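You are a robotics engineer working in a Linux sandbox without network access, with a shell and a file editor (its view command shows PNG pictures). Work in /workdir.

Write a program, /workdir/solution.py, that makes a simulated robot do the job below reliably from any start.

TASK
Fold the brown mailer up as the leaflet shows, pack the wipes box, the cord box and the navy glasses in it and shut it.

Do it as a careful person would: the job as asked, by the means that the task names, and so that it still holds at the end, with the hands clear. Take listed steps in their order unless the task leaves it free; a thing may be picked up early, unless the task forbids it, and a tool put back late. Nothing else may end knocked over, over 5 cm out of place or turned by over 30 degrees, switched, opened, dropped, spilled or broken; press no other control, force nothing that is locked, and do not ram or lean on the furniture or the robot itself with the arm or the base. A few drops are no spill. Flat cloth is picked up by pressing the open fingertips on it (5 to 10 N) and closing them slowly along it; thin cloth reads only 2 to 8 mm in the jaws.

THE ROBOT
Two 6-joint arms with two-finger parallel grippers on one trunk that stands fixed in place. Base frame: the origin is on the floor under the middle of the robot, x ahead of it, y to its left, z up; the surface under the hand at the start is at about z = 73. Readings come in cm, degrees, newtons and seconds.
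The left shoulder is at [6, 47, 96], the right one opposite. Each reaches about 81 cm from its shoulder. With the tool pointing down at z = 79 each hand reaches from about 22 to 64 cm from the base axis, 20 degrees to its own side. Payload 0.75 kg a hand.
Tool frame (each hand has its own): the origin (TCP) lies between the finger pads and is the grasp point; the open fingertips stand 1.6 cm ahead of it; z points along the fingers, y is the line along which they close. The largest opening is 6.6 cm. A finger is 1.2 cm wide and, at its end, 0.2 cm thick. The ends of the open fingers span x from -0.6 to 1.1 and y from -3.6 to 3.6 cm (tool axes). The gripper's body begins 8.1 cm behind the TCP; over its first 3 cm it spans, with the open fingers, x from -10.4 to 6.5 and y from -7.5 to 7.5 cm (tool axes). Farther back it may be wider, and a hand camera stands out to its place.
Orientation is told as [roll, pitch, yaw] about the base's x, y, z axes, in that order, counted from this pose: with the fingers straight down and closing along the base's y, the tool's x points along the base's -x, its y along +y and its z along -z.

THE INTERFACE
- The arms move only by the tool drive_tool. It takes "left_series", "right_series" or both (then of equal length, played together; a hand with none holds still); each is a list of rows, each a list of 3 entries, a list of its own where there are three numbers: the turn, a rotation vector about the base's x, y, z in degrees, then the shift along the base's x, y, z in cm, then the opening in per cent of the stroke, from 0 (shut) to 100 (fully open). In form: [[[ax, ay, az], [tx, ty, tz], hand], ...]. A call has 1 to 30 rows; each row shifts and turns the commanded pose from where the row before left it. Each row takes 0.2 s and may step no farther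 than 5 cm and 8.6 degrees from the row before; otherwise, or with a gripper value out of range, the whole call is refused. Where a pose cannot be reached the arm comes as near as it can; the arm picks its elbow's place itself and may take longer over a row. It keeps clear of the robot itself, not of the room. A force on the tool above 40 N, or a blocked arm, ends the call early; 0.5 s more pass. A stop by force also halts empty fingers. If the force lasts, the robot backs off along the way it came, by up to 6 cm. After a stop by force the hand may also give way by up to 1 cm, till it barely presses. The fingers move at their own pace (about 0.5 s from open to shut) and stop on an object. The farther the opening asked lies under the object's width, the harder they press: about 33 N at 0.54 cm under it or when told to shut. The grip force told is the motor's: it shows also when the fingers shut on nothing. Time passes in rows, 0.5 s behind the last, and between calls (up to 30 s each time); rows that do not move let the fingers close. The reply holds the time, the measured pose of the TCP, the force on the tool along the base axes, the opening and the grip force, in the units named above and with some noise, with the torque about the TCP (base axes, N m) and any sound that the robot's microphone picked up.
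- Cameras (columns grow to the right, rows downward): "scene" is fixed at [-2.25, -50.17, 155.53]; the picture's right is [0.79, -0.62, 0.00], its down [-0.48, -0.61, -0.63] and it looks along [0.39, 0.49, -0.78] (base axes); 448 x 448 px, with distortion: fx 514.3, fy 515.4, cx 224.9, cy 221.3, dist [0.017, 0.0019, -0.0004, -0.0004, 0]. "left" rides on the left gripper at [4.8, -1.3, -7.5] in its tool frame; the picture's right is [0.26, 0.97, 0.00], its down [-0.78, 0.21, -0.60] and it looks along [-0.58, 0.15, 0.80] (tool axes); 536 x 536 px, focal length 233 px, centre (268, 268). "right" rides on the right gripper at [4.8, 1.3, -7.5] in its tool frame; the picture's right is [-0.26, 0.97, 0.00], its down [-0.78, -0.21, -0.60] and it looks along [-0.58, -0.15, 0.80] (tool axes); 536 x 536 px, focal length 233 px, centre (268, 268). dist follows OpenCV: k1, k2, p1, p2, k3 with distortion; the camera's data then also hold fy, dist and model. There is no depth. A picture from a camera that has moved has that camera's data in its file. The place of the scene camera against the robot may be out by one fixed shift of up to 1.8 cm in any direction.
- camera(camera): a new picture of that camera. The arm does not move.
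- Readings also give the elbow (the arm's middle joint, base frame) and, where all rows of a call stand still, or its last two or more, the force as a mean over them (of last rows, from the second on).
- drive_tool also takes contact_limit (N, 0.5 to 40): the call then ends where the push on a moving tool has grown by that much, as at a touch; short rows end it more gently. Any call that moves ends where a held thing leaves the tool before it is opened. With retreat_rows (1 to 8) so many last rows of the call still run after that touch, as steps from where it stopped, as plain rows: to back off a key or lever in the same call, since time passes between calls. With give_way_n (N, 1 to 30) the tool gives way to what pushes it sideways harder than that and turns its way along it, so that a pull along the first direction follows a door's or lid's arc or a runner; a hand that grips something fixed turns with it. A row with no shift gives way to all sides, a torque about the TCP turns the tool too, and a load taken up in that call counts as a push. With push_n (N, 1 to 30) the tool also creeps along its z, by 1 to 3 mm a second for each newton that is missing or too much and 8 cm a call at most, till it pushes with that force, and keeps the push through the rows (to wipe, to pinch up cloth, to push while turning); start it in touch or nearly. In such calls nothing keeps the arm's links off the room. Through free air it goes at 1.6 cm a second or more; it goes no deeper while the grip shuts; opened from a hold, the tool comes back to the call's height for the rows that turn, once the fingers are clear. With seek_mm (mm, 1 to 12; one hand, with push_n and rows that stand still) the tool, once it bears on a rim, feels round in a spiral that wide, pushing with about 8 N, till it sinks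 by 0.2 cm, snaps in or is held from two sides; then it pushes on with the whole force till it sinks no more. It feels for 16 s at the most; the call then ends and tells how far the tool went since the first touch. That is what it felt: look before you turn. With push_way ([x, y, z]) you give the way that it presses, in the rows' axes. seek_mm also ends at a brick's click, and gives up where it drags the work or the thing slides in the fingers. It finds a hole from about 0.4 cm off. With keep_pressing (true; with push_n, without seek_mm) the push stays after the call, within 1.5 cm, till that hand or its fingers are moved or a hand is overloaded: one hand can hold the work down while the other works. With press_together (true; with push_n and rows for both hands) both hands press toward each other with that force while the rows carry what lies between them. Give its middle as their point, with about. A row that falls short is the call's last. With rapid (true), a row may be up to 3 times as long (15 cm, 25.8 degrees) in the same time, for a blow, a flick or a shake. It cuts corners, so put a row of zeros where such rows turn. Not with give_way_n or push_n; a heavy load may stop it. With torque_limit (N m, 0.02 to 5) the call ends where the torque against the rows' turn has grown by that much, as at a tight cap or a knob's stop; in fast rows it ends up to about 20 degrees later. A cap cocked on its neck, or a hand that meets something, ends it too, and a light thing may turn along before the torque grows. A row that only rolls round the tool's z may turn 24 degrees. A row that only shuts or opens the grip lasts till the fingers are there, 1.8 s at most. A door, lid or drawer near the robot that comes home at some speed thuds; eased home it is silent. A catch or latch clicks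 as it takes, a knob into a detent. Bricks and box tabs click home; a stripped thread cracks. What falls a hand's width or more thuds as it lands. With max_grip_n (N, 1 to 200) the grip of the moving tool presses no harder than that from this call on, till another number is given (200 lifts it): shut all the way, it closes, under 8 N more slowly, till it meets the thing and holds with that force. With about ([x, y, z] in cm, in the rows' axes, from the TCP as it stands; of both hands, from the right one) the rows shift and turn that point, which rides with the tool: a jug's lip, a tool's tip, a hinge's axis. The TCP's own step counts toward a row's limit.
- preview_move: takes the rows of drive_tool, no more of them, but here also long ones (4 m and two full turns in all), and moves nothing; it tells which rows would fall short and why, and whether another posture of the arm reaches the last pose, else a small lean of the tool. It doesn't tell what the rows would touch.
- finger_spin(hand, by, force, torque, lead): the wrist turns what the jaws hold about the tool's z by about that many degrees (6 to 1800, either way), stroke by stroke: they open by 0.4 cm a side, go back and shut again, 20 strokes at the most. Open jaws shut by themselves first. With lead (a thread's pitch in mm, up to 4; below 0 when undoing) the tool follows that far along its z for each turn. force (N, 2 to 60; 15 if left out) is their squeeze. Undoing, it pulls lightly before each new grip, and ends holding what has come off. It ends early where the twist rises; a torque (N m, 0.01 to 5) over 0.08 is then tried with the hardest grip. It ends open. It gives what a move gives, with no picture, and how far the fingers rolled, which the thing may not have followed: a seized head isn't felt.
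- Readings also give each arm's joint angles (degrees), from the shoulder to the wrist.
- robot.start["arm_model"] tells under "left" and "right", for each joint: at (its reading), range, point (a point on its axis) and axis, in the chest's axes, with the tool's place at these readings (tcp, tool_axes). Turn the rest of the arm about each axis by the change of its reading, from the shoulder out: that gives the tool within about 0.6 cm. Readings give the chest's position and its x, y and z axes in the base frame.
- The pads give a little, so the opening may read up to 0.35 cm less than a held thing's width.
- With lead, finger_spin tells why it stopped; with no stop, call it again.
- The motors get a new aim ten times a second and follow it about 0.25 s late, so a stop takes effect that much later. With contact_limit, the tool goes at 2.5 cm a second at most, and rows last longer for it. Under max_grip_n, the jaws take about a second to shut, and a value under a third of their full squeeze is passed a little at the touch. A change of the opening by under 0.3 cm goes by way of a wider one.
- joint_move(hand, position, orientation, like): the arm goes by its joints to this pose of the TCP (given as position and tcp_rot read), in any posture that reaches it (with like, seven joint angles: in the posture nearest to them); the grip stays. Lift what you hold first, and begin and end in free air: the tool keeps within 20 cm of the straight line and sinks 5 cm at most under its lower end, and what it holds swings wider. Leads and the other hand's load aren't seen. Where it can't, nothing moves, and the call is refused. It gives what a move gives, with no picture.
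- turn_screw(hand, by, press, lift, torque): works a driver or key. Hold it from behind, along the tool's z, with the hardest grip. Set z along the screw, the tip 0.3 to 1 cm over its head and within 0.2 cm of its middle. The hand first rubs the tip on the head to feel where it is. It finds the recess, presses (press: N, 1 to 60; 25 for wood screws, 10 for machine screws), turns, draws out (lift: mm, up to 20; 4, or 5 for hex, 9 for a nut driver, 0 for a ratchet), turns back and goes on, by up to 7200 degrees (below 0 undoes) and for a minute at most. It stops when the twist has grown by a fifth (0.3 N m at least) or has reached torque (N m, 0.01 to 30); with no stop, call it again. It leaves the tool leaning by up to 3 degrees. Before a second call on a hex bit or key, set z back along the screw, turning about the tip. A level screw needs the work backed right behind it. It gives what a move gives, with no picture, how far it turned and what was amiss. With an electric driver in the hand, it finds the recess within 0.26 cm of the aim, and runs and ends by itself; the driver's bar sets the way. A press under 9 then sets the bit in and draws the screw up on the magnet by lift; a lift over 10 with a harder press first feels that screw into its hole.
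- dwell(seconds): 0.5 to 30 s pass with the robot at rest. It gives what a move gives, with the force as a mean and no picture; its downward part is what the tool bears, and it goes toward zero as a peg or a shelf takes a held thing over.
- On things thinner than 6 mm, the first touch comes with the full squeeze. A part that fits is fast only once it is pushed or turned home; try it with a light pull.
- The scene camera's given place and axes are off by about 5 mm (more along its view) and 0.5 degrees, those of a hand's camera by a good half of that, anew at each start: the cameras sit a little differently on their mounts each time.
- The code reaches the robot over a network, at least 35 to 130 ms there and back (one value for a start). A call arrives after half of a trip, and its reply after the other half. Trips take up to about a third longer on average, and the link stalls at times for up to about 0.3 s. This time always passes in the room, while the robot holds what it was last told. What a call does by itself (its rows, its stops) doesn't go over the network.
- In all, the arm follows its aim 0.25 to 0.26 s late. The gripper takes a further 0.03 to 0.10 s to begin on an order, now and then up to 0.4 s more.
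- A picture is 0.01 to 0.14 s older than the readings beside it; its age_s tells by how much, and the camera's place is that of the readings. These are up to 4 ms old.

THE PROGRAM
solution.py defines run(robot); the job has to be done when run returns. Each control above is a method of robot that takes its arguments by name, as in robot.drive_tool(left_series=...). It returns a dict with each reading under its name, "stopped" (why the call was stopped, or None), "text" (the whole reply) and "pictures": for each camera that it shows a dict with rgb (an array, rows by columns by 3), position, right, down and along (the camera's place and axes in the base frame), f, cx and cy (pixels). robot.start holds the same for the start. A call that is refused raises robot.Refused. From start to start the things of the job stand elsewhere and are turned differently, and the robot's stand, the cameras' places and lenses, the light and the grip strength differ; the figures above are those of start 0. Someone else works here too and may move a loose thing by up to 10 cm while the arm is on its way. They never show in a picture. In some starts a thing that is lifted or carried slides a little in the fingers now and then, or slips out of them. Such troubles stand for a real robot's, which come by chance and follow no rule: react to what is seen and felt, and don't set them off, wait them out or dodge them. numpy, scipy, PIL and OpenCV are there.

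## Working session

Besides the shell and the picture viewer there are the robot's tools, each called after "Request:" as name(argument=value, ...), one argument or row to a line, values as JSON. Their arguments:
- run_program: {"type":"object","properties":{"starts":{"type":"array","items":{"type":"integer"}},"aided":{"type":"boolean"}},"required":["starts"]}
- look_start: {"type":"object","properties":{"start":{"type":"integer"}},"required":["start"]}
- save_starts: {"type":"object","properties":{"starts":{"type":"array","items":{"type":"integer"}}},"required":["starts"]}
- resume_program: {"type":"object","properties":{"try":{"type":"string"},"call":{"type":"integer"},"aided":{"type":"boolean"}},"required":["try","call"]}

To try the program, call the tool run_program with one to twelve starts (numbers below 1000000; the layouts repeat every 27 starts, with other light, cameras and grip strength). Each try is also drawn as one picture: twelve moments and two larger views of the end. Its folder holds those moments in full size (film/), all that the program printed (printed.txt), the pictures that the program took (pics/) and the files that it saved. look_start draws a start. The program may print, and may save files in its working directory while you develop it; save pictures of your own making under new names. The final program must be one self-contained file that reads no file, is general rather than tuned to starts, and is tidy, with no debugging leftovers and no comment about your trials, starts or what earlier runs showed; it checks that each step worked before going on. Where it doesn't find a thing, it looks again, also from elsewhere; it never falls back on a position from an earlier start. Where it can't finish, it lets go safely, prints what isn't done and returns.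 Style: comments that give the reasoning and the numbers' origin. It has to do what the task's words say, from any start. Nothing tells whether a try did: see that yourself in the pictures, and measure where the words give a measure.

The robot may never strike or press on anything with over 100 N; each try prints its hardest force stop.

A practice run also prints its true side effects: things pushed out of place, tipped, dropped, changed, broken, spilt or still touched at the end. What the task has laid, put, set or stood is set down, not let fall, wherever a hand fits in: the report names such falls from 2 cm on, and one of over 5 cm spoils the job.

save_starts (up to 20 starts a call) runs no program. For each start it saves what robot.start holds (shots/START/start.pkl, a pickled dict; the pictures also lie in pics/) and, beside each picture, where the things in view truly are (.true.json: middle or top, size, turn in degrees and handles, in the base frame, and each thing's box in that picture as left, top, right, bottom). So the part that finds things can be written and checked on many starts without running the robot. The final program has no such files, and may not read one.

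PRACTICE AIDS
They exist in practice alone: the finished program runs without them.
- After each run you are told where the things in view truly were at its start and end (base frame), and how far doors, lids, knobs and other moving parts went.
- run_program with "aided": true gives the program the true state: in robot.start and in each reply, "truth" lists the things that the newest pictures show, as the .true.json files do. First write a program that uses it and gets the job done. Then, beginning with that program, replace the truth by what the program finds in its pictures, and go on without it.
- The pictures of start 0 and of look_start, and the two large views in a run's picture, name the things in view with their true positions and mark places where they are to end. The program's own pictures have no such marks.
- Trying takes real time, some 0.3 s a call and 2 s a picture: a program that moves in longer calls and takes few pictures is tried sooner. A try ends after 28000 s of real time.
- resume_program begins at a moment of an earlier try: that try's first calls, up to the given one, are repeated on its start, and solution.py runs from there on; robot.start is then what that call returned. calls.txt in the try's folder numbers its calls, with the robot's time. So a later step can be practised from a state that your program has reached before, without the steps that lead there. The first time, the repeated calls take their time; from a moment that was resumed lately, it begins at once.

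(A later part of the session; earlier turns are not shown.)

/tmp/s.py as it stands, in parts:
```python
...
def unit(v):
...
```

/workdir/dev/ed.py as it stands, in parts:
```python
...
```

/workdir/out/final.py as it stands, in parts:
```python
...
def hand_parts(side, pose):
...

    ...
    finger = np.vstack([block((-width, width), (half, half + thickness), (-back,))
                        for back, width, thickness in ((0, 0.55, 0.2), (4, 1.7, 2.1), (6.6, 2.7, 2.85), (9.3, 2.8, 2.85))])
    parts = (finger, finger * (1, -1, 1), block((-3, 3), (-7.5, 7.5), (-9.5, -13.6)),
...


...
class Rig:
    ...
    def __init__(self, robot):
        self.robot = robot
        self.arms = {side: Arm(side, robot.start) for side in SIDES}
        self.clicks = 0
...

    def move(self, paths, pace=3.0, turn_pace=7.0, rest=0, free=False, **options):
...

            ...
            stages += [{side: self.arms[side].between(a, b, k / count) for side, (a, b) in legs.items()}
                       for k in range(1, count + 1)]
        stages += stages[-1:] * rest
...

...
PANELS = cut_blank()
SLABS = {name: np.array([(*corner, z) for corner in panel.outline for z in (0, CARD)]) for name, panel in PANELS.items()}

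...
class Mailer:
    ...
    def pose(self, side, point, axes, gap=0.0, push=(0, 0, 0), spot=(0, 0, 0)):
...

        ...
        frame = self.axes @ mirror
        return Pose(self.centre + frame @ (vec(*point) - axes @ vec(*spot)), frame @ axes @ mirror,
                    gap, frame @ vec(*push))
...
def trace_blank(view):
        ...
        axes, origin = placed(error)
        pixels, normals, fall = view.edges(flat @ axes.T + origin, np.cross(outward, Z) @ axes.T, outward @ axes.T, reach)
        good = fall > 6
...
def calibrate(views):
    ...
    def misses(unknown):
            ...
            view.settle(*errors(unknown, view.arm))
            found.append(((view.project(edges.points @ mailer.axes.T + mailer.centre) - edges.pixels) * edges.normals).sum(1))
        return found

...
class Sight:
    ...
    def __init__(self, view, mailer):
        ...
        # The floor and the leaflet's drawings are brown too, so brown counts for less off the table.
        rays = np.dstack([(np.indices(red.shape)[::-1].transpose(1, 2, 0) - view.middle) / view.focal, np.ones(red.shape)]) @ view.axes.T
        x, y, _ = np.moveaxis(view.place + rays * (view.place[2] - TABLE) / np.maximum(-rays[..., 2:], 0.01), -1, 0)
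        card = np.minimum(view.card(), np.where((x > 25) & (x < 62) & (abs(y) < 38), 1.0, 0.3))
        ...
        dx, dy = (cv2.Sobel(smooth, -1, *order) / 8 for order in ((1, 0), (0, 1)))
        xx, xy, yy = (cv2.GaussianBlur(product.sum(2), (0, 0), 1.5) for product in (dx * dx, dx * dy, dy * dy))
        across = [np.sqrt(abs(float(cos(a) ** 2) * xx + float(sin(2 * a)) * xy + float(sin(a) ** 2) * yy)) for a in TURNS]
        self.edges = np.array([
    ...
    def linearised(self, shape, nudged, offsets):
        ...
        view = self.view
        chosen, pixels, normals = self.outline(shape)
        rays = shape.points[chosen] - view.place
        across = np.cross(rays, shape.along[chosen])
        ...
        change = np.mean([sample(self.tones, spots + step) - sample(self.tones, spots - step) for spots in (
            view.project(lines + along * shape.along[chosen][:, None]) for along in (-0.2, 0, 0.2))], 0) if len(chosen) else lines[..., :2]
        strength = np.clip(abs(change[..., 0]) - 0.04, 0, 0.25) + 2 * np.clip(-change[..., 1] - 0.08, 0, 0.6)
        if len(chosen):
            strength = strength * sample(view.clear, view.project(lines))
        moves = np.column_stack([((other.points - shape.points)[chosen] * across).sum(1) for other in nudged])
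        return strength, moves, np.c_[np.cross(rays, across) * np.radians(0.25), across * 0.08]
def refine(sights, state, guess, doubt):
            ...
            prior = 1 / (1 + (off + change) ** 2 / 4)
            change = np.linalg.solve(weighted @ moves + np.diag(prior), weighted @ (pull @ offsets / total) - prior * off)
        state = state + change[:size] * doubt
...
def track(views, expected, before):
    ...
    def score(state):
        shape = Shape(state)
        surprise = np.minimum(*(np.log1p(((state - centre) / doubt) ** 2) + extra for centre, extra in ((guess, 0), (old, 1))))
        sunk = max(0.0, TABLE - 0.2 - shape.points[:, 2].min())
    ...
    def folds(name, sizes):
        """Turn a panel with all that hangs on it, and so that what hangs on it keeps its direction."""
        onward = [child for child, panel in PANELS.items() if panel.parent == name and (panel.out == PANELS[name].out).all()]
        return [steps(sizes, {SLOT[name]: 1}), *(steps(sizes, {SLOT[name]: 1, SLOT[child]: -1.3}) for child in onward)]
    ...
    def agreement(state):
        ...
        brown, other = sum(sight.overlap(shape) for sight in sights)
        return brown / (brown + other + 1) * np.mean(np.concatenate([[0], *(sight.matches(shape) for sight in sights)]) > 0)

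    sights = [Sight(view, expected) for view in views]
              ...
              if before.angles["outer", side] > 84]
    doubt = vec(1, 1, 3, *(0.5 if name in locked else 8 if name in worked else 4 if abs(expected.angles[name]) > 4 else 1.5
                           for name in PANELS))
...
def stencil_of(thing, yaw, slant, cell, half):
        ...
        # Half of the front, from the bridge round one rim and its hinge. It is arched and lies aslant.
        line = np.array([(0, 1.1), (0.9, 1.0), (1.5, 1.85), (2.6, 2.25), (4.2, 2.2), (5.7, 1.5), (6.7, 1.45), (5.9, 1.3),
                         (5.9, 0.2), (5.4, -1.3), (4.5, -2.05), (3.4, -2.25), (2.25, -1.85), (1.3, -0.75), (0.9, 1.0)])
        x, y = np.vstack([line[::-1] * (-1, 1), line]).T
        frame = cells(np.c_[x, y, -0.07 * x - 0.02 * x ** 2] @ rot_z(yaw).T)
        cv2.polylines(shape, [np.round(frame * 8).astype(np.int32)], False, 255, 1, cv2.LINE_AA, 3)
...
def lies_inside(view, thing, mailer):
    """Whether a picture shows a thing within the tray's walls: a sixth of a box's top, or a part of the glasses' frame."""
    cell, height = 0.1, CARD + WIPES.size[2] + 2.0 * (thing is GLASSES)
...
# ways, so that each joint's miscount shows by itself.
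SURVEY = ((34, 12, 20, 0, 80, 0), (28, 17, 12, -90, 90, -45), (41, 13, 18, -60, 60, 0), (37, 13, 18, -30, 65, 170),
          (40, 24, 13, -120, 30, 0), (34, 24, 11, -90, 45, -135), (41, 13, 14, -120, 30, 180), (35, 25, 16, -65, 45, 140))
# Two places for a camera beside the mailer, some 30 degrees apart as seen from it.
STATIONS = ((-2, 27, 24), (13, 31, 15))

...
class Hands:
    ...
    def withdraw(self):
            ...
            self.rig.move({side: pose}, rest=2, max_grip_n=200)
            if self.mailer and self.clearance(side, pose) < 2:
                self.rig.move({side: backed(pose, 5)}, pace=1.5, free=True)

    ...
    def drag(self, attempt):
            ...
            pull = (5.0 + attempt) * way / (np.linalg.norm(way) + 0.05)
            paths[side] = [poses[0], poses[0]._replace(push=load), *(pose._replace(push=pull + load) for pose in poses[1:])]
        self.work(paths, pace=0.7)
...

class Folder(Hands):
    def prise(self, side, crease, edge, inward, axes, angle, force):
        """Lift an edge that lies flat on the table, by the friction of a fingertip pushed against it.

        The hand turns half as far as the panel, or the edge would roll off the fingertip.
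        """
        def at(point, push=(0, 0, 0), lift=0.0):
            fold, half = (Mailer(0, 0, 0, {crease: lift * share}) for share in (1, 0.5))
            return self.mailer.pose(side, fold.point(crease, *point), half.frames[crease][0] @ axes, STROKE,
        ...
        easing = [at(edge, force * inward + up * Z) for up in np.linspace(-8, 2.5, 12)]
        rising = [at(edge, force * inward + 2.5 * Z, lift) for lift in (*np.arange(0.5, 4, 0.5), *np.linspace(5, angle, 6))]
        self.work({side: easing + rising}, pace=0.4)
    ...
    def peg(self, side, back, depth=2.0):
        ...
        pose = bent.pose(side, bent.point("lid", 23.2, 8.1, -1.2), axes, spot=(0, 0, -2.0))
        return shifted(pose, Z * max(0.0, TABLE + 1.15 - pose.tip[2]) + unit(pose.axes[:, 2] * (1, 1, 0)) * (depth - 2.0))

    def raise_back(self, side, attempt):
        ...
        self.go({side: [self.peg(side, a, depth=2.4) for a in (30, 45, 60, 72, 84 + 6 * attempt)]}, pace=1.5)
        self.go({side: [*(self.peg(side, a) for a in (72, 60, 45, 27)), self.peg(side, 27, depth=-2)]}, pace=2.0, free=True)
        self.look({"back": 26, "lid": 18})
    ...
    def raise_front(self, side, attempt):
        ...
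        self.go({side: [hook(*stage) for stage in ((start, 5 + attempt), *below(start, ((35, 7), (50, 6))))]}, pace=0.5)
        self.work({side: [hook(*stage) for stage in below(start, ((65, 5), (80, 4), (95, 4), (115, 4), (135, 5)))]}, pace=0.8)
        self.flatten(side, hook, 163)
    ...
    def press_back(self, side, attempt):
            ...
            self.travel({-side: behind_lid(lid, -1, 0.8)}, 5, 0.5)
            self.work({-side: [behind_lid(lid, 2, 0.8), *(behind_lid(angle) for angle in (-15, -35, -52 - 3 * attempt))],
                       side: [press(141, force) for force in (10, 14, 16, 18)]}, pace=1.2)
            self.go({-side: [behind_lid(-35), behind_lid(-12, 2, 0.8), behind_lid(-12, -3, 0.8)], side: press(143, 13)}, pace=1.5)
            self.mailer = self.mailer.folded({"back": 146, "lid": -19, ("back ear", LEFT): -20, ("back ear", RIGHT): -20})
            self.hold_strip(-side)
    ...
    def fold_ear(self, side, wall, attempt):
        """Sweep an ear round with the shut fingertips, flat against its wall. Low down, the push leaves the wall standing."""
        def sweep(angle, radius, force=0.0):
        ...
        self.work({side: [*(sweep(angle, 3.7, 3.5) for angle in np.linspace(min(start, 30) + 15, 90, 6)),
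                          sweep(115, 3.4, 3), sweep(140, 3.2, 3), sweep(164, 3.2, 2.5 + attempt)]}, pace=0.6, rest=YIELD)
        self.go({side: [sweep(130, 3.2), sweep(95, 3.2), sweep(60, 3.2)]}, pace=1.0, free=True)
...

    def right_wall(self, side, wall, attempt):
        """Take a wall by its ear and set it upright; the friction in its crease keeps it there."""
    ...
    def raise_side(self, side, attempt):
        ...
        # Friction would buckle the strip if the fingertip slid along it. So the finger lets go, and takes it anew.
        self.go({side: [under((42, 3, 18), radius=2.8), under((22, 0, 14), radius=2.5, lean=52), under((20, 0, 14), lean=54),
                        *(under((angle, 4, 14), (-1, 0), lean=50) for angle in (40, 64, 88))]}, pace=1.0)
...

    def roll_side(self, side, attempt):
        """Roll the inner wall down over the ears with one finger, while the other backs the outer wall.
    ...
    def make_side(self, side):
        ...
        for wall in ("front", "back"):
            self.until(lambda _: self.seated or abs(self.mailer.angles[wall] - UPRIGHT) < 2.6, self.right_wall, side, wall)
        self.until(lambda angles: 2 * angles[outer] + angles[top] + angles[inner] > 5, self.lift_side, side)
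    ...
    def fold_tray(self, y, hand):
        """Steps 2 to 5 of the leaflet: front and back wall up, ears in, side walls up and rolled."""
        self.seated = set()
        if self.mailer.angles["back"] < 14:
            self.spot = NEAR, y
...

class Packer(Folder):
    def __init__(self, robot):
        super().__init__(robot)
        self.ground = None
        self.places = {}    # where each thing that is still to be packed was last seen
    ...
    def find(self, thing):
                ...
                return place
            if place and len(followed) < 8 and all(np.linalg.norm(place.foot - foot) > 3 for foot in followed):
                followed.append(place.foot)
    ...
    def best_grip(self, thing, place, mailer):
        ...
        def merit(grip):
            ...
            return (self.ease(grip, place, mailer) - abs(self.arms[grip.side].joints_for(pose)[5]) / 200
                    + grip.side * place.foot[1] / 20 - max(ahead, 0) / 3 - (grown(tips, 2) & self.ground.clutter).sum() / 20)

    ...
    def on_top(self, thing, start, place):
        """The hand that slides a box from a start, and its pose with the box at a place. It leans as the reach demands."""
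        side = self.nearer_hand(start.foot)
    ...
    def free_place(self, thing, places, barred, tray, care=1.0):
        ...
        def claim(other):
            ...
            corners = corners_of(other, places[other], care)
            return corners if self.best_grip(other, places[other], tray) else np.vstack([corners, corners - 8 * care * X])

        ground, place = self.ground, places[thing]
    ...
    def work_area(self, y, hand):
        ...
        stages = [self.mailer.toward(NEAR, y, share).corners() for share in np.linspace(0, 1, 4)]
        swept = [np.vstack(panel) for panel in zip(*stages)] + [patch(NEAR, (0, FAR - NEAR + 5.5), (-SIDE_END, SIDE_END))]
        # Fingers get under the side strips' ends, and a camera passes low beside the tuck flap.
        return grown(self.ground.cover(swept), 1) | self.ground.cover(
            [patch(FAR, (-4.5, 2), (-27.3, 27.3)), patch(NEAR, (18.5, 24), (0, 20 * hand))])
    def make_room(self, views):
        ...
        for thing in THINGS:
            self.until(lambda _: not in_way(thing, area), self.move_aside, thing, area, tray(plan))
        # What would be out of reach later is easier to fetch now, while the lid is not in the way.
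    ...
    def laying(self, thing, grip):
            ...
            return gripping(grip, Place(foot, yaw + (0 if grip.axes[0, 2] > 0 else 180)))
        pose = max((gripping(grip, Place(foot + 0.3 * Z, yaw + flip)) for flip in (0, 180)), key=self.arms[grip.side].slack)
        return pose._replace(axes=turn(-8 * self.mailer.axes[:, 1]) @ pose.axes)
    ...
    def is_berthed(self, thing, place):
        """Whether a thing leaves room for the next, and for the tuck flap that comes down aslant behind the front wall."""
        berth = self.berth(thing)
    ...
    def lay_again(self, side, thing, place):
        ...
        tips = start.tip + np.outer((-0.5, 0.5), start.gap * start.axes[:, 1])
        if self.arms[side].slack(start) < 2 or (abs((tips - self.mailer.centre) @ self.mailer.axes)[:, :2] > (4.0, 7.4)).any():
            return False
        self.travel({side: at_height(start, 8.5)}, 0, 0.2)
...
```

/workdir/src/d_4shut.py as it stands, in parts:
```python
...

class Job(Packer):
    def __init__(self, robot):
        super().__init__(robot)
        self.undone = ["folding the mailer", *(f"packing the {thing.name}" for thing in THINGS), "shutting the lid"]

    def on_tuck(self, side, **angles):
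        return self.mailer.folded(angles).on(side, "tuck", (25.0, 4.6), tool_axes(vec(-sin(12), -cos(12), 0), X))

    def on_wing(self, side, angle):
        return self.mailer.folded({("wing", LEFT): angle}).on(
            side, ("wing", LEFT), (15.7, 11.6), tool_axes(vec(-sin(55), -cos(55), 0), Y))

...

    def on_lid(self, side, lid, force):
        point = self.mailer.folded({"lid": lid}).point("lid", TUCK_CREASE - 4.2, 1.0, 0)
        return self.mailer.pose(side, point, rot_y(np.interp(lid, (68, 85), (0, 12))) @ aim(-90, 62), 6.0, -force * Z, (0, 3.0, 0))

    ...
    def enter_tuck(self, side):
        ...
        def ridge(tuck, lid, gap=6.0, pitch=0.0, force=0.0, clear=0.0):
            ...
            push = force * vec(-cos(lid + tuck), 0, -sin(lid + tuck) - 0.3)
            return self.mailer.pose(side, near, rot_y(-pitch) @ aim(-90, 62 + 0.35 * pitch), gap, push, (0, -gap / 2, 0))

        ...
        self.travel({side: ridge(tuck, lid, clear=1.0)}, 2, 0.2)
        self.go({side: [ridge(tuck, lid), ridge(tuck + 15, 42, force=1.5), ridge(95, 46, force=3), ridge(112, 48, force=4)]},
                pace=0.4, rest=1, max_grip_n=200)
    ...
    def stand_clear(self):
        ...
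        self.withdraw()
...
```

```bash
cd /workdir; cp -r src out/src_086pre; cat > dev/wrap.py <<'E'
import glob,ast
B={'a_c':{144:'(0, 0.55'},
'b_m':{47:'for name, panel'},
'c_1':{119:'for k in',169:'outward @ axes.T, reach'},
'c_2':{54:'for a in TURNS',56:'(0, 0), 1.5',134:'weighted @ (pull',143:'for centre',159:'if panel.parent',183:'4 if abs'},
'd_1':{52:'for side, arm',130:'for side in SIDES',203:'*(pose._replace',234:'+ (f" ('},
'd_2':{39:'for lift',68:'pace=2.0',132:'pace=0.8',178:'*(behind_lid(angle)',181:'side: press(143',182:'("back ear", LEFT)',209:'pace=0.6',259:'under((20, 0, 14)',347:'self.right_wall'},
'd_3':{46:'vec(*point',90:'- (grown(tips',120:'pace=1.5',155:'for foot',241:'self.move_aside',252:'key=self'},
'd_4':{87:'6.0, -force',116:'gap, push',121:'ridge(112, 48'}}
for k,br in B.items():
    f=glob.glob(f'/workdir/src/{k}*.py')[0]; s=open(f).read(); L=s.split('\n')
    for n in sorted(br,reverse=True):
        l=L[n-1]; i=l.rindex(br[n]); assert len(l)>120,(k,n)
        st=[]
        for ll in L[max(0,n-4):n-1]+[l[:i]]:
            for j,c in enumerate(ll):
                if c in '([{': st.append(j)
                elif c in ')]}' and st: st.pop()
        ind=st[-1]+1 if l[i-1] not in '([{' else len(l)-len(l.lstrip())+4
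        L[n-1]=l[:i].rstrip()+'\n'+' '*ind+l[i:]
    t='\n'.join(L); assert ast.dump(ast.parse(s))==ast.dump(ast.parse(t)),k
    open(f,'w').write(t)
E
python3 dev/wrap.py; python3 - <<'E'
exec(open('/workdir/dev/ed.py').read())
sub('c_1','''            found.append(((view.project(edges.points @ mailer.axes.T + mailer.centre) - edges.pixels) * edges.normals).sum(1))
''','''            pixels = view.project(edges.points @ mailer.axes.T + mailer.centre)
            found.append(((pixels - edges.pixels) * edges.normals).sum(1))
''')
sub('c_2','''        rays = np.dstack([(np.indices(red.shape)[::-1].transpose(1, 2, 0) - view.middle) / view.focal, np.ones(red.shape)]) @ view.axes.T
''','''        pixels = np.indices(red.shape)[::-1].transpose(1, 2, 0)
        rays = np.dstack([(pixels - view.middle) / view.focal, np.ones(red.shape)]) @ view.axes.T
''',
'''        chosen, pixels, normals = self.outline(shape)
        rays''','''        chosen, _, normals = self.outline(shape)
        if not len(chosen):
            return np.zeros((0, len(offsets))), np.zeros((0, len(nudged))), np.zeros((0, 6))
        rays''',
''', 0) if len(chosen) else lines[..., :2]
''',''', 0)
''',
'''        if len(chosen):
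            strength = strength * sample(view.clear, view.project(lines))
''','''        strength = strength * sample(view.clear, view.project(lines))
''',
'''        return brown / (brown + other + 1) * np.mean(np.concatenate([[0], *(sight.matches(shape) for sight in sights)]) > 0)
''','''        matches = np.concatenate([[0], *(sight.matches(shape) for sight in sights)])
        return brown / (brown + other + 1) * np.mean(matches > 0)
''')
sub('c_3','''        line = np.array([(0, 1.1), (0.9, 1.0), (1.5, 1.85), (2.6, 2.25), (4.2, 2.2), (5.7, 1.5), (6.7, 1.45), (5.9, 1.3),
                         (5.9, 0.2), (5.4, -1.3), (4.5, -2.05), (3.4, -2.25), (2.25, -1.85), (1.3, -0.75), (0.9, 1.0)])
''','''        line = np.array([
            (0, 1.1), (0.9, 1.0), (1.5, 1.85), (2.6, 2.25), (4.2, 2.2), (5.7, 1.5), (6.7, 1.45), (5.9, 1.3),
            (5.9, 0.2), (5.4, -1.3), (4.5, -2.05), (3.4, -2.25), (2.25, -1.85), (1.3, -0.75), (0.9, 1.0)])
''',
'''"""Whether a picture shows a thing within the tray's walls: a sixth of a box's top, or a part of the glasses' frame."""''',
'''"""Whether a picture shows a thing in the tray: a sixth of a box's top, or a part of the glasses' frame."""''')
sub('d_1','''SURVEY = ((34, 12, 20, 0, 80, 0), (28, 17, 12, -90, 90, -45), (41, 13, 18, -60, 60, 0), (37, 13, 18, -30, 65, 170),
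          (40, 24, 13, -120, 30, 0), (34, 24, 11, -90, 45, -135), (41, 13, 14, -120, 30, 180), (35, 25, 16, -65, 45, 140))
''','''SURVEY = ((34, 12, 20, 0, 80, 0), (28, 17, 12, -90, 90, -45), (41, 13, 18, -60, 60, 0),
          (37, 13, 18, -30, 65, 170), (40, 24, 13, -120, 30, 0), (34, 24, 11, -90, 45, -135),
          (41, 13, 14, -120, 30, 180), (35, 25, 16, -65, 45, 140))
''')
sub('d_2','''        return shifted(pose, Z * max(0.0, TABLE + 1.15 - pose.tip[2]) + unit(pose.axes[:, 2] * (1, 1, 0)) * (depth - 2.0))
''','''        inward = unit(pose.axes[:, 2] * (1, 1, 0))
        return shifted(pose, Z * max(0.0, TABLE + 1.15 - pose.tip[2]) + inward * (depth - 2.0))
''',
'''"""Sweep an ear round with the shut fingertips, flat against its wall. Low down, the push leaves the wall standing."""''',
'''"""Sweep an ear flat against its wall with the shut fingertips. Low down, that leaves the wall standing."""''',
'def right_wall(self, side, wall, attempt)','def right_wall(self, side, wall, _attempt)',
'def roll_side(self, side, attempt)','def roll_side(self, side, _attempt)',
'''class Folder(Hands):
''','''class Folder(Hands):
    """Folds the flat blank into an open tray."""

    def __init__(self, robot):
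        super().__init__(robot)
        self.seated = set()     # the sides whose tab is in its slot

''',
'''        self.seated = set()
        if self.mailer''','''        if self.mailer''')
sub('d_3','''"""The hand that slides a box from a start, and its pose with the box at a place. It leans as the reach demands."""''',
'''"""The hand that slides a box from a start, and its pose with the box at a place. It leans to reach far."""''',
'''            return corners if self.best_grip(other, places[other], tray) else np.vstack([corners, corners - 8 * care * X])
''','''            in_reach = self.best_grip(other, places[other], tray)
            return corners if in_reach else np.vstack([corners, corners - 8 * care * X])
''',
'''        swept = [np.vstack(panel) for panel in zip(*stages)] + [patch(NEAR, (0, FAR - NEAR + 5.5), (-SIDE_END, SIDE_END))]
''','''        swept = [np.vstack(panel) for panel in zip(*stages)]
        swept.append(patch(NEAR, (0, FAR - NEAR + 5.5), (-SIDE_END, SIDE_END)))
''',
'''"""Whether a thing leaves room for the next, and for the tuck flap that comes down aslant behind the front wall."""''',
'''"""Whether a thing leaves room for the next, and for the tuck flap, which comes down aslant at the front."""''',
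'''        if self.arms[side].slack(start) < 2 or (abs((tips - self.mailer.centre) @ self.mailer.axes)[:, :2] > (4.0, 7.4)).any():
''','''        at_wall = (abs((tips - self.mailer.centre) @ self.mailer.axes)[:, :2] > (4.0, 7.4)).any()
        if at_wall or self.arms[side].slack(start) < 2:
''',
'''class Packer(Folder):
''','''class Packer(Folder):
    """Finds the three things, clears them out of the way of the folding, and lays them in the tray."""

''')
sub('d_4','''class Job(Packer):
''','''class Job(Packer):
    """Shuts the lid, and does all the steps in their order."""

''',
'''    def on_tuck(self, side, **angles):
''','''    def on_tuck(self, side, **angles):
        """The pinch on the tuck flap, from its side."""
''',
'''    def on_wing(self, side, angle):
''','''    def on_wing(self, side, angle):
        """The pinch on a wing that stands at an angle."""
''',
'''    def on_lid(self, side, lid, force):
''','''    def on_lid(self, side, lid, force):
        """One fingertip near the middle of the lid, which stands at an angle."""
''')
E
awk 'length>120{print substr(FILENAME,5,3)":"FNR": "$0}' src/[a-y]_*.py; ./build; diff <(cat out/src_086pre/c_2*) src/c_2* | head -70
```

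```text
once: ['filter', 'Exception', 'run']
unused right_wall {'_attempt'}
unused roll_side {'_attempt'}
2174 lines; longer than 124: []
43c43,44
<         rays = np.dstack([(np.indices(red.shape)[::-1].transpose(1, 2, 0) - view.middle) / view.focal, np.ones(red.shape)]) @ view.axes.T
---
>         pixels = np.indices(red.shape)[::-1].transpose(1, 2, 0)
>         rays = np.dstack([(pixels - view.middle) / view.focal, np.ones(red.shape)]) @ view.axes.T
54c55,56
<         across = [np.sqrt(abs(float(cos(a) ** 2) * xx + float(sin(2 * a)) * xy + float(sin(a) ** 2) * yy)) for a in TURNS]
---
>         across = [np.sqrt(abs(float(cos(a) ** 2) * xx + float(sin(2 * a)) * xy + float(sin(a) ** 2) * yy))
>                   for a in TURNS]
56c58,59
<             cv2.GaussianBlur(cv2.dilate(np.clip((across[k] - 1.5 * across[k - 6]) / 0.012 - 1, -1, 1), disc(1)), (0, 0), 1.5)
---
>             cv2.GaussianBlur(cv2.dilate(np.clip((across[k] - 1.5 * across[k - 6]) / 0.012 - 1, -1, 1), disc(1)),
>                              (0, 0), 1.5)
101c104,106
<         chosen, pixels, normals = self.outline(shape)
---
>         chosen, _, normals = self.outline(shape)
>         if not len(chosen):
>             return np.zeros((0, len(offsets))), np.zeros((0, len(nudged))), np.zeros((0, 6))
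111c116
<             view.project(lines + along * shape.along[chosen][:, None]) for along in (-0.2, 0, 0.2))], 0) if len(chosen) else lines[..., :2]
---
>             view.project(lines + along * shape.along[chosen][:, None]) for along in (-0.2, 0, 0.2))], 0)
113,114c118
<         if len(chosen):
<             strength = strength * sample(view.clear, view.project(lines))
---
>         strength = strength * sample(view.clear, view.project(lines))
134c138,139
<             change = np.linalg.solve(weighted @ moves + np.diag(prior), weighted @ (pull @ offsets / total) - prior * off)
---
>             change = np.linalg.solve(weighted @ moves + np.diag(prior),
>                                      weighted @ (pull @ offsets / total) - prior * off)
143c148,149
<         surprise = np.minimum(*(np.log1p(((state - centre) / doubt) ** 2) + extra for centre, extra in ((guess, 0), (old, 1))))
---
>         surprise = np.minimum(*(np.log1p(((state - centre) / doubt) ** 2) + extra
>                                 for centre, extra in ((guess, 0), (old, 1))))
159c165,166
<         onward = [child for child, panel in PANELS.items() if panel.parent == name and (panel.out == PANELS[name].out).all()]
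---
>         onward = [child for child, panel in PANELS.items()
>                   if panel.parent == name and (panel.out == PANELS[name].out).all()]
175c182,183
<         return brown / (brown + other + 1) * np.mean(np.concatenate([[0], *(sight.matches(shape) for sight in sights)]) > 0)
---
>         matches = np.concatenate([[0], *(sight.matches(shape) for sight in sights)])
>         return brown / (brown + other + 1) * np.mean(matches > 0)
183c191,192
<     doubt = vec(1, 1, 3, *(0.5 if name in locked else 8 if name in worked else 4 if abs(expected.angles[name]) > 4 else 1.5
---
>     doubt = vec(1, 1, 3, *(0.5 if name in locked else 8 if name in worked else
>                            4 if abs(expected.angles[name]) > 4 else 1.5
```

Request:
run_program(
  starts=[100,101,102,103,104,105,106,107,108,109,110,111],
)

```text
start 100: the program ran to its end; ended at 1245 s after 580 calls; force stops 0; side effects: none; picture: runs/086_start100/film.png
truly, at the start (base frame, cm): brown mailer middle [36.2, 0.2, 73.1], turned -59.0 degrees; wipes box middle [62.2, -20.8, 73.8], turned -98.0 degrees; brown mailer inside top [36.5, 0.4, 73.3], turned -59.0 degrees; cord box middle [53.9, 32.4, 73.8], turned -155.0 degrees; navy glasses middle [40.0, -29.0, 74.3], turned 27.0 degrees; brown mailer left back ear middle [37.1, 14.5, 73.1], turned to 0.0 degrees (shut 90.0, open 0.0); brown mailer left lid wing middle [44.6, 18.1, 73.1], turned to 0.0 degrees (shut 90.0, open 0.0); brown mailer left outer wall middle [29.5, 11.3, 73.1], turned to -0.0 degrees (shut 90.0, open 0.0); brown mailer left wall top middle [27.7, 14.3, 73.1], turned to -0.0 degrees (shut 90.0, open 0.0); brown mailer back wall middle [43.3, 4.5, 73.1], turned to -0.0 degrees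 (shut 90.0, open 0.0); brown mailer left inner wall middle [25.9, 17.2, 73.1], turned to -0.0 degrees (shut 90.0, open 0.0); brown mailer lid middle [50.3, 8.7, 73.1], turned to -0.0 degrees (shut 90.0, open 0.0); navy glasses right temple middle [39.2, -28.5, 73.8], turned to 87.6 degrees (shut 88.0, open 0.0); brown mailer left front ear middle [23.1, 6.0, 73.1], turned to -0.0 degrees (shut 90.0, open 0.0); brown mailer right front ear middle [35.3, -14.1, 73.1], turned to -0.0 degrees (shut 90.0, open 0.0); navy glasses left temple middle [40.0, -28.0, 73.2], turned to 85.0 degrees (shut 85.0, open 0.0)
truly, at the end (base frame, cm): brown mailer right wall top middle [40.0, -6.6, 79.4], turned to 92.6 degrees (shut 90.0, open 0.0); brown mailer left wall top middle [39.7, 12.4, 79.4], turned to 91.7 degrees (shut 90.0, open 0.0); brown mailer right outer wall middle [40.0, -6.9, 76.3], turned to 89.6 degrees (shut 90.0, open 0.0); brown mailer right lid wing middle [40.2, -5.3, 77.0], turned to 102.9 degrees (shut 90.0, open 0.0); brown mailer left outer wall middle [39.7, 12.8, 76.3], turned to 89.6 degrees (shut 90.0, open 0.0); brown mailer right front ear middle [36.8, -6.7, 76.4], turned to 89.5 degrees (shut 90.0, open 0.0); brown mailer right inner wall middle [40.0, -6.2, 76.4], turned to 86.7 degrees (shut 90.0, open 0.0); brown mailer left lid wing middle [39.9, 11.3, 76.9], turned to 97.5 degrees (shut 90.0, open 0.0); brown mailer left inner wall middle [39.7, 12.0, 76.4], turned to 87.7 degrees (shut 90.0, open 0.0); brown mailer left front ear middle [36.5, 12.4, 76.4], turned to 89.5 degrees (shut 90.0, open 0.0); brown mailer lid middle [39.9, 2.9, 79.2], turned to 91.4 degrees (shut 90.0, open 0.0); brown mailer tuck flap middle [35.0, 2.8, 76.2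], turned to 88.0 degrees (shut 90.0, open 0.0); brown mailer front wall middle [34.4, 2.8, 76.3], turned to 84.3 degrees (shut 90.0, open 0.0); brown mailer back wall middle [45.0, 3.0, 76.3], turned to 91.2 degrees (shut 90.0, open 0.0); sun stick middle [31.3, -41.5, 74.2], turned -94.0 degrees; orange sunglasses middle [39.6, -44.9, 73.9], turned -87.0 degrees
truly, parts that move: brown mailer left back ear turns from 90 (shut) to 0 (open) degrees: 0 at the start, -76.8 to 162.9 on the way, 89.5 at the end; brown mailer left lid wing turns from 90 (shut) to 0 (open) degrees: 0 at the start, 0 to 172 on the way, 97.5 at the end; brown mailer left outer wall turns from 90 (shut) to 0 (open) degrees: -0 at the start, -0.1 to 90.4 on the way, 89.6 at the end; brown mailer left wall top turns from 90 (shut) to 0 (open) degrees: -0 at the start, -1 to 99.4 on the way, 91.7 at the end; brown mailer back wall turns from 90 (shut) to 0 (open) degrees: -0 at the start, -0 to 162.3 on the way, 91.2 at the end; brown mailer left inner wall turns from 90 (shut) to 0 (open) degrees: -0 at the start, -0.1 to 110 on the way, 87.7 at the end; brown mailer lid turns from 90 (shut) to 0 (open) degrees: -0 at the start, -47.7 to 91.5 on the way, 91.4 at the end; navy glasses right temple turns from 88 (shut) to 0 (open) degrees: 87.6 at the start, 87.4 to 87.7 on the way, 87.7 at the end
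The mailer is folded, packed and shut.

start 101: the program ran to its end; ended at 1155 s after 558 calls; force stops 0; side effects: none; picture: runs/086_start101/film.png
truly, at the start (base frame, cm): brown mailer middle [32.7, 4.1, 73.1], turned -59.0 degrees; wipes box middle [56.0, -20.4, 73.8], turned 2.0 degrees; brown mailer inside top [33.0, 4.3, 73.3], turned -59.0 degrees; cord box middle [47.3, 30.8, 73.8], turned -144.0 degrees; navy glasses middle [31.4, -23.0, 74.3], turned 32.0 degrees; navy glasses right temple middle [30.5, -22.5, 73.8], turned to 87.6 degrees (shut 88.0, open 0.0); navy glasses left temple middle [31.3, -22.0, 73.2], turned to 85.0 degrees (shut 85.0, open 0.0); brown mailer right inner wall middle [42.8, -13.0, 73.1], turned to -0.0 degrees (shut 90.0, open 0.0); brown mailer right wall top middle [41.1, -10.1, 73.1], turned to -0.0 degrees (shut 90.0, open 0.0); brown mailer right front ear middle [31.7, -10.2, 73.1], turned to -0.0 degrees (shut 90.0, open 0.0); brown mailer right outer wall middle [39.3, -7.1, 73.1], turned to -0.0 degrees (shut 90.0, open 0.0); sun stick middle [26.3, -36.5, 74.2], turned -94.0 degrees; orange sunglasses middle [34.6, -39.9, 73.9], turned -87.0 degrees; brown mailer left outer wall middle [26.1, 15.3, 73.1], turned to -0.0 degrees (shut 90.0, open 0.0); brown mailer left front ear middle [19.7, 10.1, 73.1], turned to -0.0 degrees (shut 90.0, open 0.0); brown mailer front wall middle [25.6, -0.1, 73.1], turned to 0.0 degrees (shut 90.0, open 0.0)
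truly, at the end (base frame, cm): brown mailer right wall top middle [39.8, -6.1, 79.4], turned to 92.5 degrees (shut 90.0, open 0.0); brown mailer left wall top middle [38.3, 12.9, 79.4], turned to 93.7 degrees (shut 90.0, open 0.0); brown mailer right outer wall middle [39.8, -6.5, 76.3], turned to 89.6 degrees (shut 90.0, open 0.0); brown mailer left outer wall middle [38.2, 13.2, 76.3], turned to 89.6 degrees (shut 90.0, open 0.0); brown mailer right lid wing middle [39.8, -4.8, 77.0], turned to 103.0 degrees (shut 90.0, open 0.0); brown mailer right front ear middle [36.8, -6.4, 76.3], turned to 89.4 degrees (shut 90.0, open 0.0); brown mailer left lid wing middle [38.5, 11.8, 76.9], turned to 97.5 degrees (shut 90.0, open 0.0); brown mailer right inner wall middle [39.8, -5.7, 76.4], turned to 86.9 degrees (shut 90.0, open 0.0); brown mailer left inner wall middle [38.3, 12.5, 76.3], turned to 85.7 degrees (shut 90.0, open 0.0); brown mailer lid middle [39.1, 3.4, 79.2], turned to 91.4 degrees (shut 90.0, open 0.0); brown mailer front wall middle [33.7, 2.9, 76.3], turned to 86.8 degrees (shut 90.0, open 0.0); brown mailer tuck flap middle [34.2, 3.0, 76.2], turned to 88.1 degrees (shut 90.0, open 0.0); brown mailer back wall middle [44.1, 3.8, 76.3], turned to 91.2 degrees (shut 90.0, open 0.0); sun stick middle [26.3, -36.5, 74.2], turned -94.0 degrees; orange sunglasses middle [34.6, -39.9, 73.9], turned -87.0 degrees; blue tray middle [49.5, -40.0, 74.7], turned -90.0 degrees
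truly, parts that move: navy glasses right temple turns from 88 (shut) to 0 (open) degrees: 87.6 at the start, 87.4 to 87.7 on the way, 87.7 at the end; navy glasses left temple turns from 85 (shut) to 0 (open) degrees: 85 at the start, 84.6 to 85 on the way, 85 at the end; brown mailer right inner wall turns from 90 (shut) to 0 (open) degrees: -0 at the start, -0 to 109.8 on the way, 86.9 at the end; brown mailer right wall top turns from 90 (shut) to 0 (open) degrees: -0 at the start, -1.1 to 99 on the way, 92.5 at the end; brown mailer right front ear turns from 90 (shut) to 0 (open) degrees: -0 at the start, -76.9 to 172 on the way, 89.4 at the end; brown mailer right outer wall turns from 90 (shut) to 0 (open) degrees: -0 at the start, -0.6 to 90.4 on the way, 89.6 at the end; brown mailer left outer wall turns from 90 (shut) to 0 (open) degrees: -0 at the start, -0.1 to 90.4 on the way, 89.6 at the end; brown mailer left front ear turns from 90 (shut) to 0 (open) degrees: -0 at the start, -76.9 to 172 on the way, 89.6 at the end
The mailer is folded, packed and shut.

start 102: the program ran to its end; ended at 1204 s after 563 calls; force stops 0; side effects: none; picture: runs/086_start102/film.png
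truly, at the start (base frame, cm): brown mailer middle [27.1, -0.9, 73.1], turned -107.0 degrees; wipes box middle [54.3, -26.0, 73.8], turned -55.0 degrees; brown mailer inside top [27.5, -1.0, 73.3], turned -107.0 degrees; cord box middle [54.0, 27.2, 73.8], turned 122.0 degrees; navy glasses middle [31.2, -33.4, 74.3], turned 30.0 degrees; brown mailer right lid wing middle [39.6, -16.3, 73.1], turned to 0.0 degrees (shut 90.0, open 0.0); brown mailer right back ear middle [31.5, -14.5, 73.1], turned to 0.0 degrees (shut 90.0, open 0.0); navy glasses right temple middle [30.3, -33.0, 73.8], turned to 87.6 degrees (shut 88.0, open 0.0); navy glasses left temple middle [31.1, -32.5, 73.2], turned to 85.0 degrees (shut 85.0, open 0.0); brown mailer right wall top middle [22.3, -16.7, 73.1], turned to -0.0 degrees (shut 90.0, open 0.0); brown mailer right outer wall middle [23.3, -13.3, 73.1], turned to -0.0 degrees (shut 90.0, open 0.0); brown mailer right inner wall middle [21.3, -19.9, 73.1], turned to -0.0 degrees (shut 90.0, open 0.0); brown mailer lid middle [42.8, -5.8, 73.1], turned to -0.0 degrees (shut 90.0, open 0.0); brown mailer back wall middle [35.1, -3.4, 73.1], turned to -0.0 degrees (shut 90.0, open 0.0); brown mailer tuck flap middle [50.3, -8.0, 73.1], turned to -0.0 degrees (shut 90.0, open 0.0); brown mailer left outer wall middle [31.0, 11.5, 73.1], turned to -0.0 degrees (shut 90.0, open 0.0)
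truly, at the end (base frame, cm): brown mailer right wall top middle [39.6, -9.0, 79.4], turned to 93.1 degrees (shut 90.0, open 0.0); brown mailer left wall top middle [39.0, 10.1, 79.4], turned to 93.8 degrees (shut 90.0, open 0.0); brown mailer right outer wall middle [39.6, -9.3, 76.3], turned to 89.6 degrees (shut 90.0, open 0.0); brown mailer left outer wall middle [39.0, 10.4, 76.3], turned to 89.6 degrees (shut 90.0, open 0.0); brown mailer left lid wing middle [39.1, 9.0, 76.9], turned to 96.8 degrees (shut 90.0, open 0.0); brown mailer right lid wing middle [39.7, -7.6, 77.0], turned to 103.0 degrees (shut 90.0, open 0.0); brown mailer right front ear middle [36.4, -9.1, 76.3], turned to 89.4 degrees (shut 90.0, open 0.0); brown mailer right inner wall middle [39.6, -8.6, 76.3], turned to 86.3 degrees (shut 90.0, open 0.0); brown mailer left inner wall middle [39.0, 9.7, 76.3], turned to 85.5 degrees (shut 90.0, open 0.0); brown mailer left front ear middle [35.8, 10.0, 76.3], turned to 89.4 degrees (shut 90.0, open 0.0); brown mailer lid middle [39.3, 0.5, 79.2], turned to 91.4 degrees (shut 90.0, open 0.0); brown mailer tuck flap middle [34.4, 0.4, 76.2], turned to 88.0 degrees (shut 90.0, open 0.0); brown mailer front wall middle [33.9, 0.4, 76.3], turned to 85.1 degrees (shut 90.0, open 0.0); brown mailer back wall middle [44.4, 0.7, 76.3], turned to 91.2 degrees (shut 90.0, open 0.0); leaflet middle [70.2, 2.2, 86.3], turned -90.0 degrees; blue tray middle [44.5, -50.0, 74.7], turned -90.0 degrees
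truly, parts that move: brown mailer right lid wing turns from 90 (shut) to 0 (open) degrees: 0 at the start, -0.3 to 172 on the way, 103 at the end; brown mailer right back ear turns from 90 (shut) to 0 (open) degrees: 0 at the start, -76.1 to 157.7 on the way, 89.5 at the end; navy glasses right temple turns from 88 (shut) to 0 (open) degrees: 87.6 at the start, 87.4 to 87.7 on the way, 87.6 at the end; navy glasses left temple turns from 85 (shut) to 0 (open) degrees: 85 at the start, 84.6 to 85 on the way, 85 at the end; brown mailer right wall top turns from 90 (shut) to 0 (open) degrees: -0 at the start, -1.1 to 98.9 on the way, 93.1 at the end; brown mailer right outer wall turns from 90 (shut) to 0 (open) degrees: -0 at the start, -0.7 to 90.5 on the way, 89.6 at the end; brown mailer right inner wall turns from 90 (shut) to 0 (open) degrees: -0 at the start, -0.1 to 110.5 on the way, 86.3 at the end; brown mailer lid turns from 90 (shut) to 0 (open) degrees: -0 at the start, -47.4 to 91.5 on the way, 91.4 at the end
The mailer is folded, packed and shut.

start 103: the program ran to its end; ended at 1203 s after 562 calls; force stops 0; side effects: none; picture: runs/086_start103/film.png
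truly, at the start (base frame, cm): brown mailer middle [32.2, 3.0, 73.1], turned -88.0 degrees; wipes box middle [45.3, -19.0, 73.8], turned 71.0 degrees; brown mailer inside top [32.6, 3.0, 73.3], turned -88.0 degrees; cord box middle [54.5, 27.9, 73.8], turned 144.0 degrees; navy glasses middle [37.5, -29.1, 74.3], turned -8.0 degrees; brown mailer left back ear middle [39.9, 15.1, 73.1], turned to 0.0 degrees (shut 90.0, open 0.0); brown mailer left outer wall middle [31.7, 16.0, 73.1], turned to -0.0 degrees (shut 90.0, open 0.0); brown mailer left wall top middle [31.5, 19.5, 73.1], turned to -0.0 degrees (shut 90.0, open 0.0); brown mailer left inner wall middle [31.4, 22.9, 73.1], turned to -0.0 degrees (shut 90.0, open 0.0); brown mailer left lid wing middle [48.2, 14.7, 73.1], turned to 0.0 degrees (shut 90.0, open 0.0); brown mailer back wall middle [40.5, 3.3, 73.1], turned to -0.0 degrees (shut 90.0, open 0.0); brown mailer left front ear middle [23.6, 14.4, 73.1], turned to -0.0 degrees (shut 90.0, open 0.0); brown mailer lid middle [48.6, 3.7, 73.1], turned to -0.0 degrees (shut 90.0, open 0.0); brown mailer right wall top middle [32.9, -13.5, 73.1], turned to -0.0 degrees (shut 90.0, open 0.0); brown mailer right inner wall middle [33.0, -16.9, 73.1], turned to -0.0 degrees (shut 90.0, open 0.0); brown mailer right outer wall middle [32.8, -10.0, 73.1], turned to -0.0 degrees (shut 90.0, open 0.0)
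truly, at the end (base frame, cm): brown mailer right wall top middle [39.1, -6.9, 79.4], turned to 92.4 degrees (shut 90.0, open 0.0); brown mailer left wall top middle [39.0, 12.2, 79.4], turned to 93.9 degrees (shut 90.0, open 0.0); brown mailer right outer wall middle [39.1, -7.2, 76.3], turned to 89.6 degrees (shut 90.0, open 0.0); brown mailer left outer wall middle [39.0, 12.5, 76.3], turned to 89.6 degrees (shut 90.0, open 0.0); brown mailer right lid wing middle [39.3, -5.5, 77.0], turned to 103.0 degrees (shut 90.0, open 0.0); brown mailer left lid wing middle [39.1, 11.1, 76.9], turned to 96.5 degrees (shut 90.0, open 0.0); brown mailer right front ear middle [36.0, -6.9, 76.4], turned to 89.5 degrees (shut 90.0, open 0.0); brown mailer right inner wall middle [39.1, -6.5, 76.4], turned to 87.0 degrees (shut 90.0, open 0.0); brown mailer left inner wall middle [39.0, 11.8, 76.3], turned to 85.4 degrees (shut 90.0, open 0.0); brown mailer left front ear middle [35.8, 12.1, 76.4], turned to 89.4 degrees (shut 90.0, open 0.0); brown mailer lid middle [39.1, 2.6, 79.2], turned to 91.4 degrees (shut 90.0, open 0.0); brown mailer tuck flap middle [34.2, 2.6, 76.2], turned to 88.0 degrees (shut 90.0, open 0.0); brown mailer front wall middle [33.6, 2.6, 76.3], turned to 84.7 degrees (shut 90.0, open 0.0); brown mailer back wall middle [44.1, 2.7, 76.3], turned to 91.2 degrees (shut 90.0, open 0.0); sun stick middle [26.3, -41.5, 74.2], turned -94.0 degrees; orange sunglasses middle [34.6, -44.9, 73.9], turned -87.0 degrees
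truly, parts that move: brown mailer left back ear turns from 90 (shut) to 0 (open) degrees: 0 at the start, -75.7 to 159.7 on the way, 89.5 at the end; brown mailer left outer wall turns from 90 (shut) to 0 (open) degrees: -0 at the start, -0.1 to 90.3 on the way, 89.6 at the end; brown mailer left wall top turns from 90 (shut) to 0 (open) degrees: -0 at the start, -0 to 98.1 on the way, 93.9 at the end; brown mailer left inner wall turns from 90 (shut) to 0 (open) degrees: -0 at the start, -0.1 to 109.8 on the way, 85.4 at the end; brown mailer left lid wing turns from 90 (shut) to 0 (open) degrees: 0 at the start, 0 to 172 on the way, 96.5 at the end; brown mailer back wall turns from 90 (shut) to 0 (open) degrees: -0 at the start, -0 to 162 on the way, 91.2 at the end; brown mailer left front ear turns from 90 (shut) to 0 (open) degrees: -0 at the start, -74.9 to 172 on the way, 89.4 at the end; brown mailer lid turns from 90 (shut) to 0 (open) degrees: -0 at the start, -46.4 to 91.5 on the way, 91.4 at the end
The mailer is folded, packed and shut.

start 104: the program ran to its end; ended at 1295 s after 594 calls; force stops 2, the hardest at 41 N; side effects: none; picture: runs/086_start104/film.png
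truly, at the start (base frame, cm): brown mailer middle [35.5, 4.5, 73.1], turned -64.0 degrees; wipes box middle [56.5, -26.2, 73.8], turned 91.0 degrees; brown mailer inside top [35.8, 4.7, 73.3], turned -64.0 degrees; cord box middle [58.7, 28.7, 73.8], turned 92.0 degrees; navy glasses middle [29.5, -22.6, 74.3], turned -26.0 degrees; brown mailer left back ear middle [37.7, 18.7, 73.1], turned to 0.0 degrees (shut 90.0, open 0.0); brown mailer left outer wall middle [29.8, 16.2, 73.1], turned to -0.0 degrees (shut 90.0, open 0.0); brown mailer left lid wing middle [45.5, 21.6, 73.1], turned to 0.0 degrees (shut 90.0, open 0.0); brown mailer back wall middle [43.0, 8.1, 73.1], turned to -0.0 degrees (shut 90.0, open 0.0); brown mailer left wall top middle [28.3, 19.4, 73.1], turned to -0.0 degrees (shut 90.0, open 0.0); brown mailer left inner wall middle [26.9, 22.4, 73.1], turned to -0.0 degrees (shut 90.0, open 0.0); brown mailer lid middle [50.3, 11.6, 73.1], turned to -0.0 degrees (shut 90.0, open 0.0); navy glasses right temple middle [29.4, -21.6, 73.8], turned to 87.6 degrees (shut 88.0, open 0.0); brown mailer right front ear middle [33.2, -9.6, 73.1], turned to -0.0 degrees (shut 90.0, open 0.0); navy glasses left temple middle [30.2, -22.0, 73.2], turned to 85.0 degrees (shut 85.0, open 0.0); brown mailer left front ear middle [23.0, 11.6, 73.1], turned to -0.0 degrees (shut 90.0, open 0.0)
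truly, at the end (base frame, cm): brown mailer left wall top middle [39.0, 17.0, 79.4], turned to 93.4 degrees (shut 90.0, open 0.0); brown mailer right wall top middle [38.9, -2.0, 79.4], turned to 93.0 degrees (shut 90.0, open 0.0); brown mailer left outer wall middle [39.0, 17.4, 76.3], turned to 89.6 degrees (shut 90.0, open 0.0); brown mailer right outer wall middle [38.9, -2.4, 76.3], turned to 89.6 degrees (shut 90.0, open 0.0); brown mailer left lid wing middle [39.2, 16.0, 76.9], turned to 96.1 degrees (shut 90.0, open 0.0); brown mailer right lid wing middle [39.1, -0.7, 77.0], turned to 103.1 degrees (shut 90.0, open 0.0); brown mailer left inner wall middle [39.0, 16.6, 76.3], turned to 85.9 degrees (shut 90.0, open 0.0); brown mailer right inner wall middle [38.9, -1.6, 76.3], turned to 86.3 degrees (shut 90.0, open 0.0); brown mailer left front ear middle [35.9, 17.0, 76.4], turned to 89.4 degrees (shut 90.0, open 0.0); brown mailer right front ear middle [35.7, -2.0, 76.4], turned to 89.4 degrees (shut 90.0, open 0.0); brown mailer lid middle [39.0, 7.5, 79.2], turned to 91.4 degrees (shut 90.0, open 0.0); brown mailer back wall middle [44.1, 7.5, 76.3], turned to 91.2 degrees (shut 90.0, open 0.0); brown mailer tuck flap middle [34.1, 7.5, 76.2], turned to 88.0 degrees (shut 90.0, open 0.0); brown mailer front wall middle [33.5, 7.5, 76.3], turned to 84.6 degrees (shut 90.0, open 0.0); leaflet middle [76.5, -4.6, 86.3], turned -91.0 degrees; sun stick middle [26.3, -46.5, 74.2], turned -94.0 degrees
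truly, parts that move: brown mailer left back ear turns from 90 (shut) to 0 (open) degrees: 0 at the start, -75.1 to 163.2 on the way, 89.5 at the end; brown mailer left outer wall turns from 90 (shut) to 0 (open) degrees: -0 at the start, -0.1 to 90.2 on the way, 89.6 at the end; brown mailer left lid wing turns from 90 (shut) to 0 (open) degrees: 0 at the start, 0 to 172 on the way, 96.1 at the end; brown mailer back wall turns from 90 (shut) to 0 (open) degrees: -0 at the start, -0 to 161.8 on the way, 91.2 at the end; brown mailer left wall top turns from 90 (shut) to 0 (open) degrees: -0 at the start, -0.3 to 98.3 on the way, 93.4 at the end; brown mailer left inner wall turns from 90 (shut) to 0 (open) degrees: -0 at the start, -0.1 to 110.3 on the way, 85.9 at the end; brown mailer lid turns from 90 (shut) to 0 (open) degrees: -0 at the start, -46.2 to 91.5 on the way, 91.4 at the end; navy glasses right temple turns from 88 (shut) to 0 (open) degrees: 87.6 at the start, 87.4 to 87.7 on the way, 87.6 at the end
The mailer is folded, packed and shut.

start 105: the program ran to its end; ended at 1292 s after 637 calls; force stops 1, the hardest at 40 N; side effects: none; picture: runs/086_start105/film.png
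truly, at the start (base frame, cm): brown mailer middle [24.7, 6.8, 73.1], turned -90.0 degrees; wipes box middle [51.3, -16.0, 73.8], turned 146.0 degrees; brown mailer inside top [25.1, 6.8, 73.3], turned -90.0 degrees; cord box middle [42.2, 28.0, 73.8], turned -29.0 degrees; navy glasses middle [37.7, -18.1, 74.3], turned 19.0 degrees; brown mailer right lid wing middle [41.1, -4.3, 73.1], turned to 0.0 degrees (shut 90.0, open 0.0); navy glasses right temple middle [36.9, -17.5, 73.8], turned to 87.6 degrees (shut 88.0, open 0.0); navy glasses left temple middle [37.8, -17.2, 73.2], turned to 85.0 degrees (shut 85.0, open 0.0); brown mailer right back ear middle [32.8, -5.0, 73.1], turned to 0.0 degrees (shut 90.0, open 0.0); brown mailer right wall top middle [24.6, -9.7, 73.1], turned to -0.0 degrees (shut 90.0, open 0.0); brown mailer right outer wall middle [24.6, -6.2, 73.1], turned to -0.0 degrees (shut 90.0, open 0.0); brown mailer right inner wall middle [24.6, -13.1, 73.1], turned to -0.0 degrees (shut 90.0, open 0.0); brown mailer lid middle [41.2, 6.7, 73.1], turned to -0.0 degrees (shut 90.0, open 0.0); brown mailer back wall middle [33.0, 6.7, 73.1], turned to -0.0 degrees (shut 90.0, open 0.0); brown mailer tuck flap middle [48.9, 6.6, 73.1], turned to -0.0 degrees (shut 90.0, open 0.0); brown mailer left back ear middle [32.9, 18.5, 73.1], turned to 0.0 degrees (shut 90.0, open 0.0)
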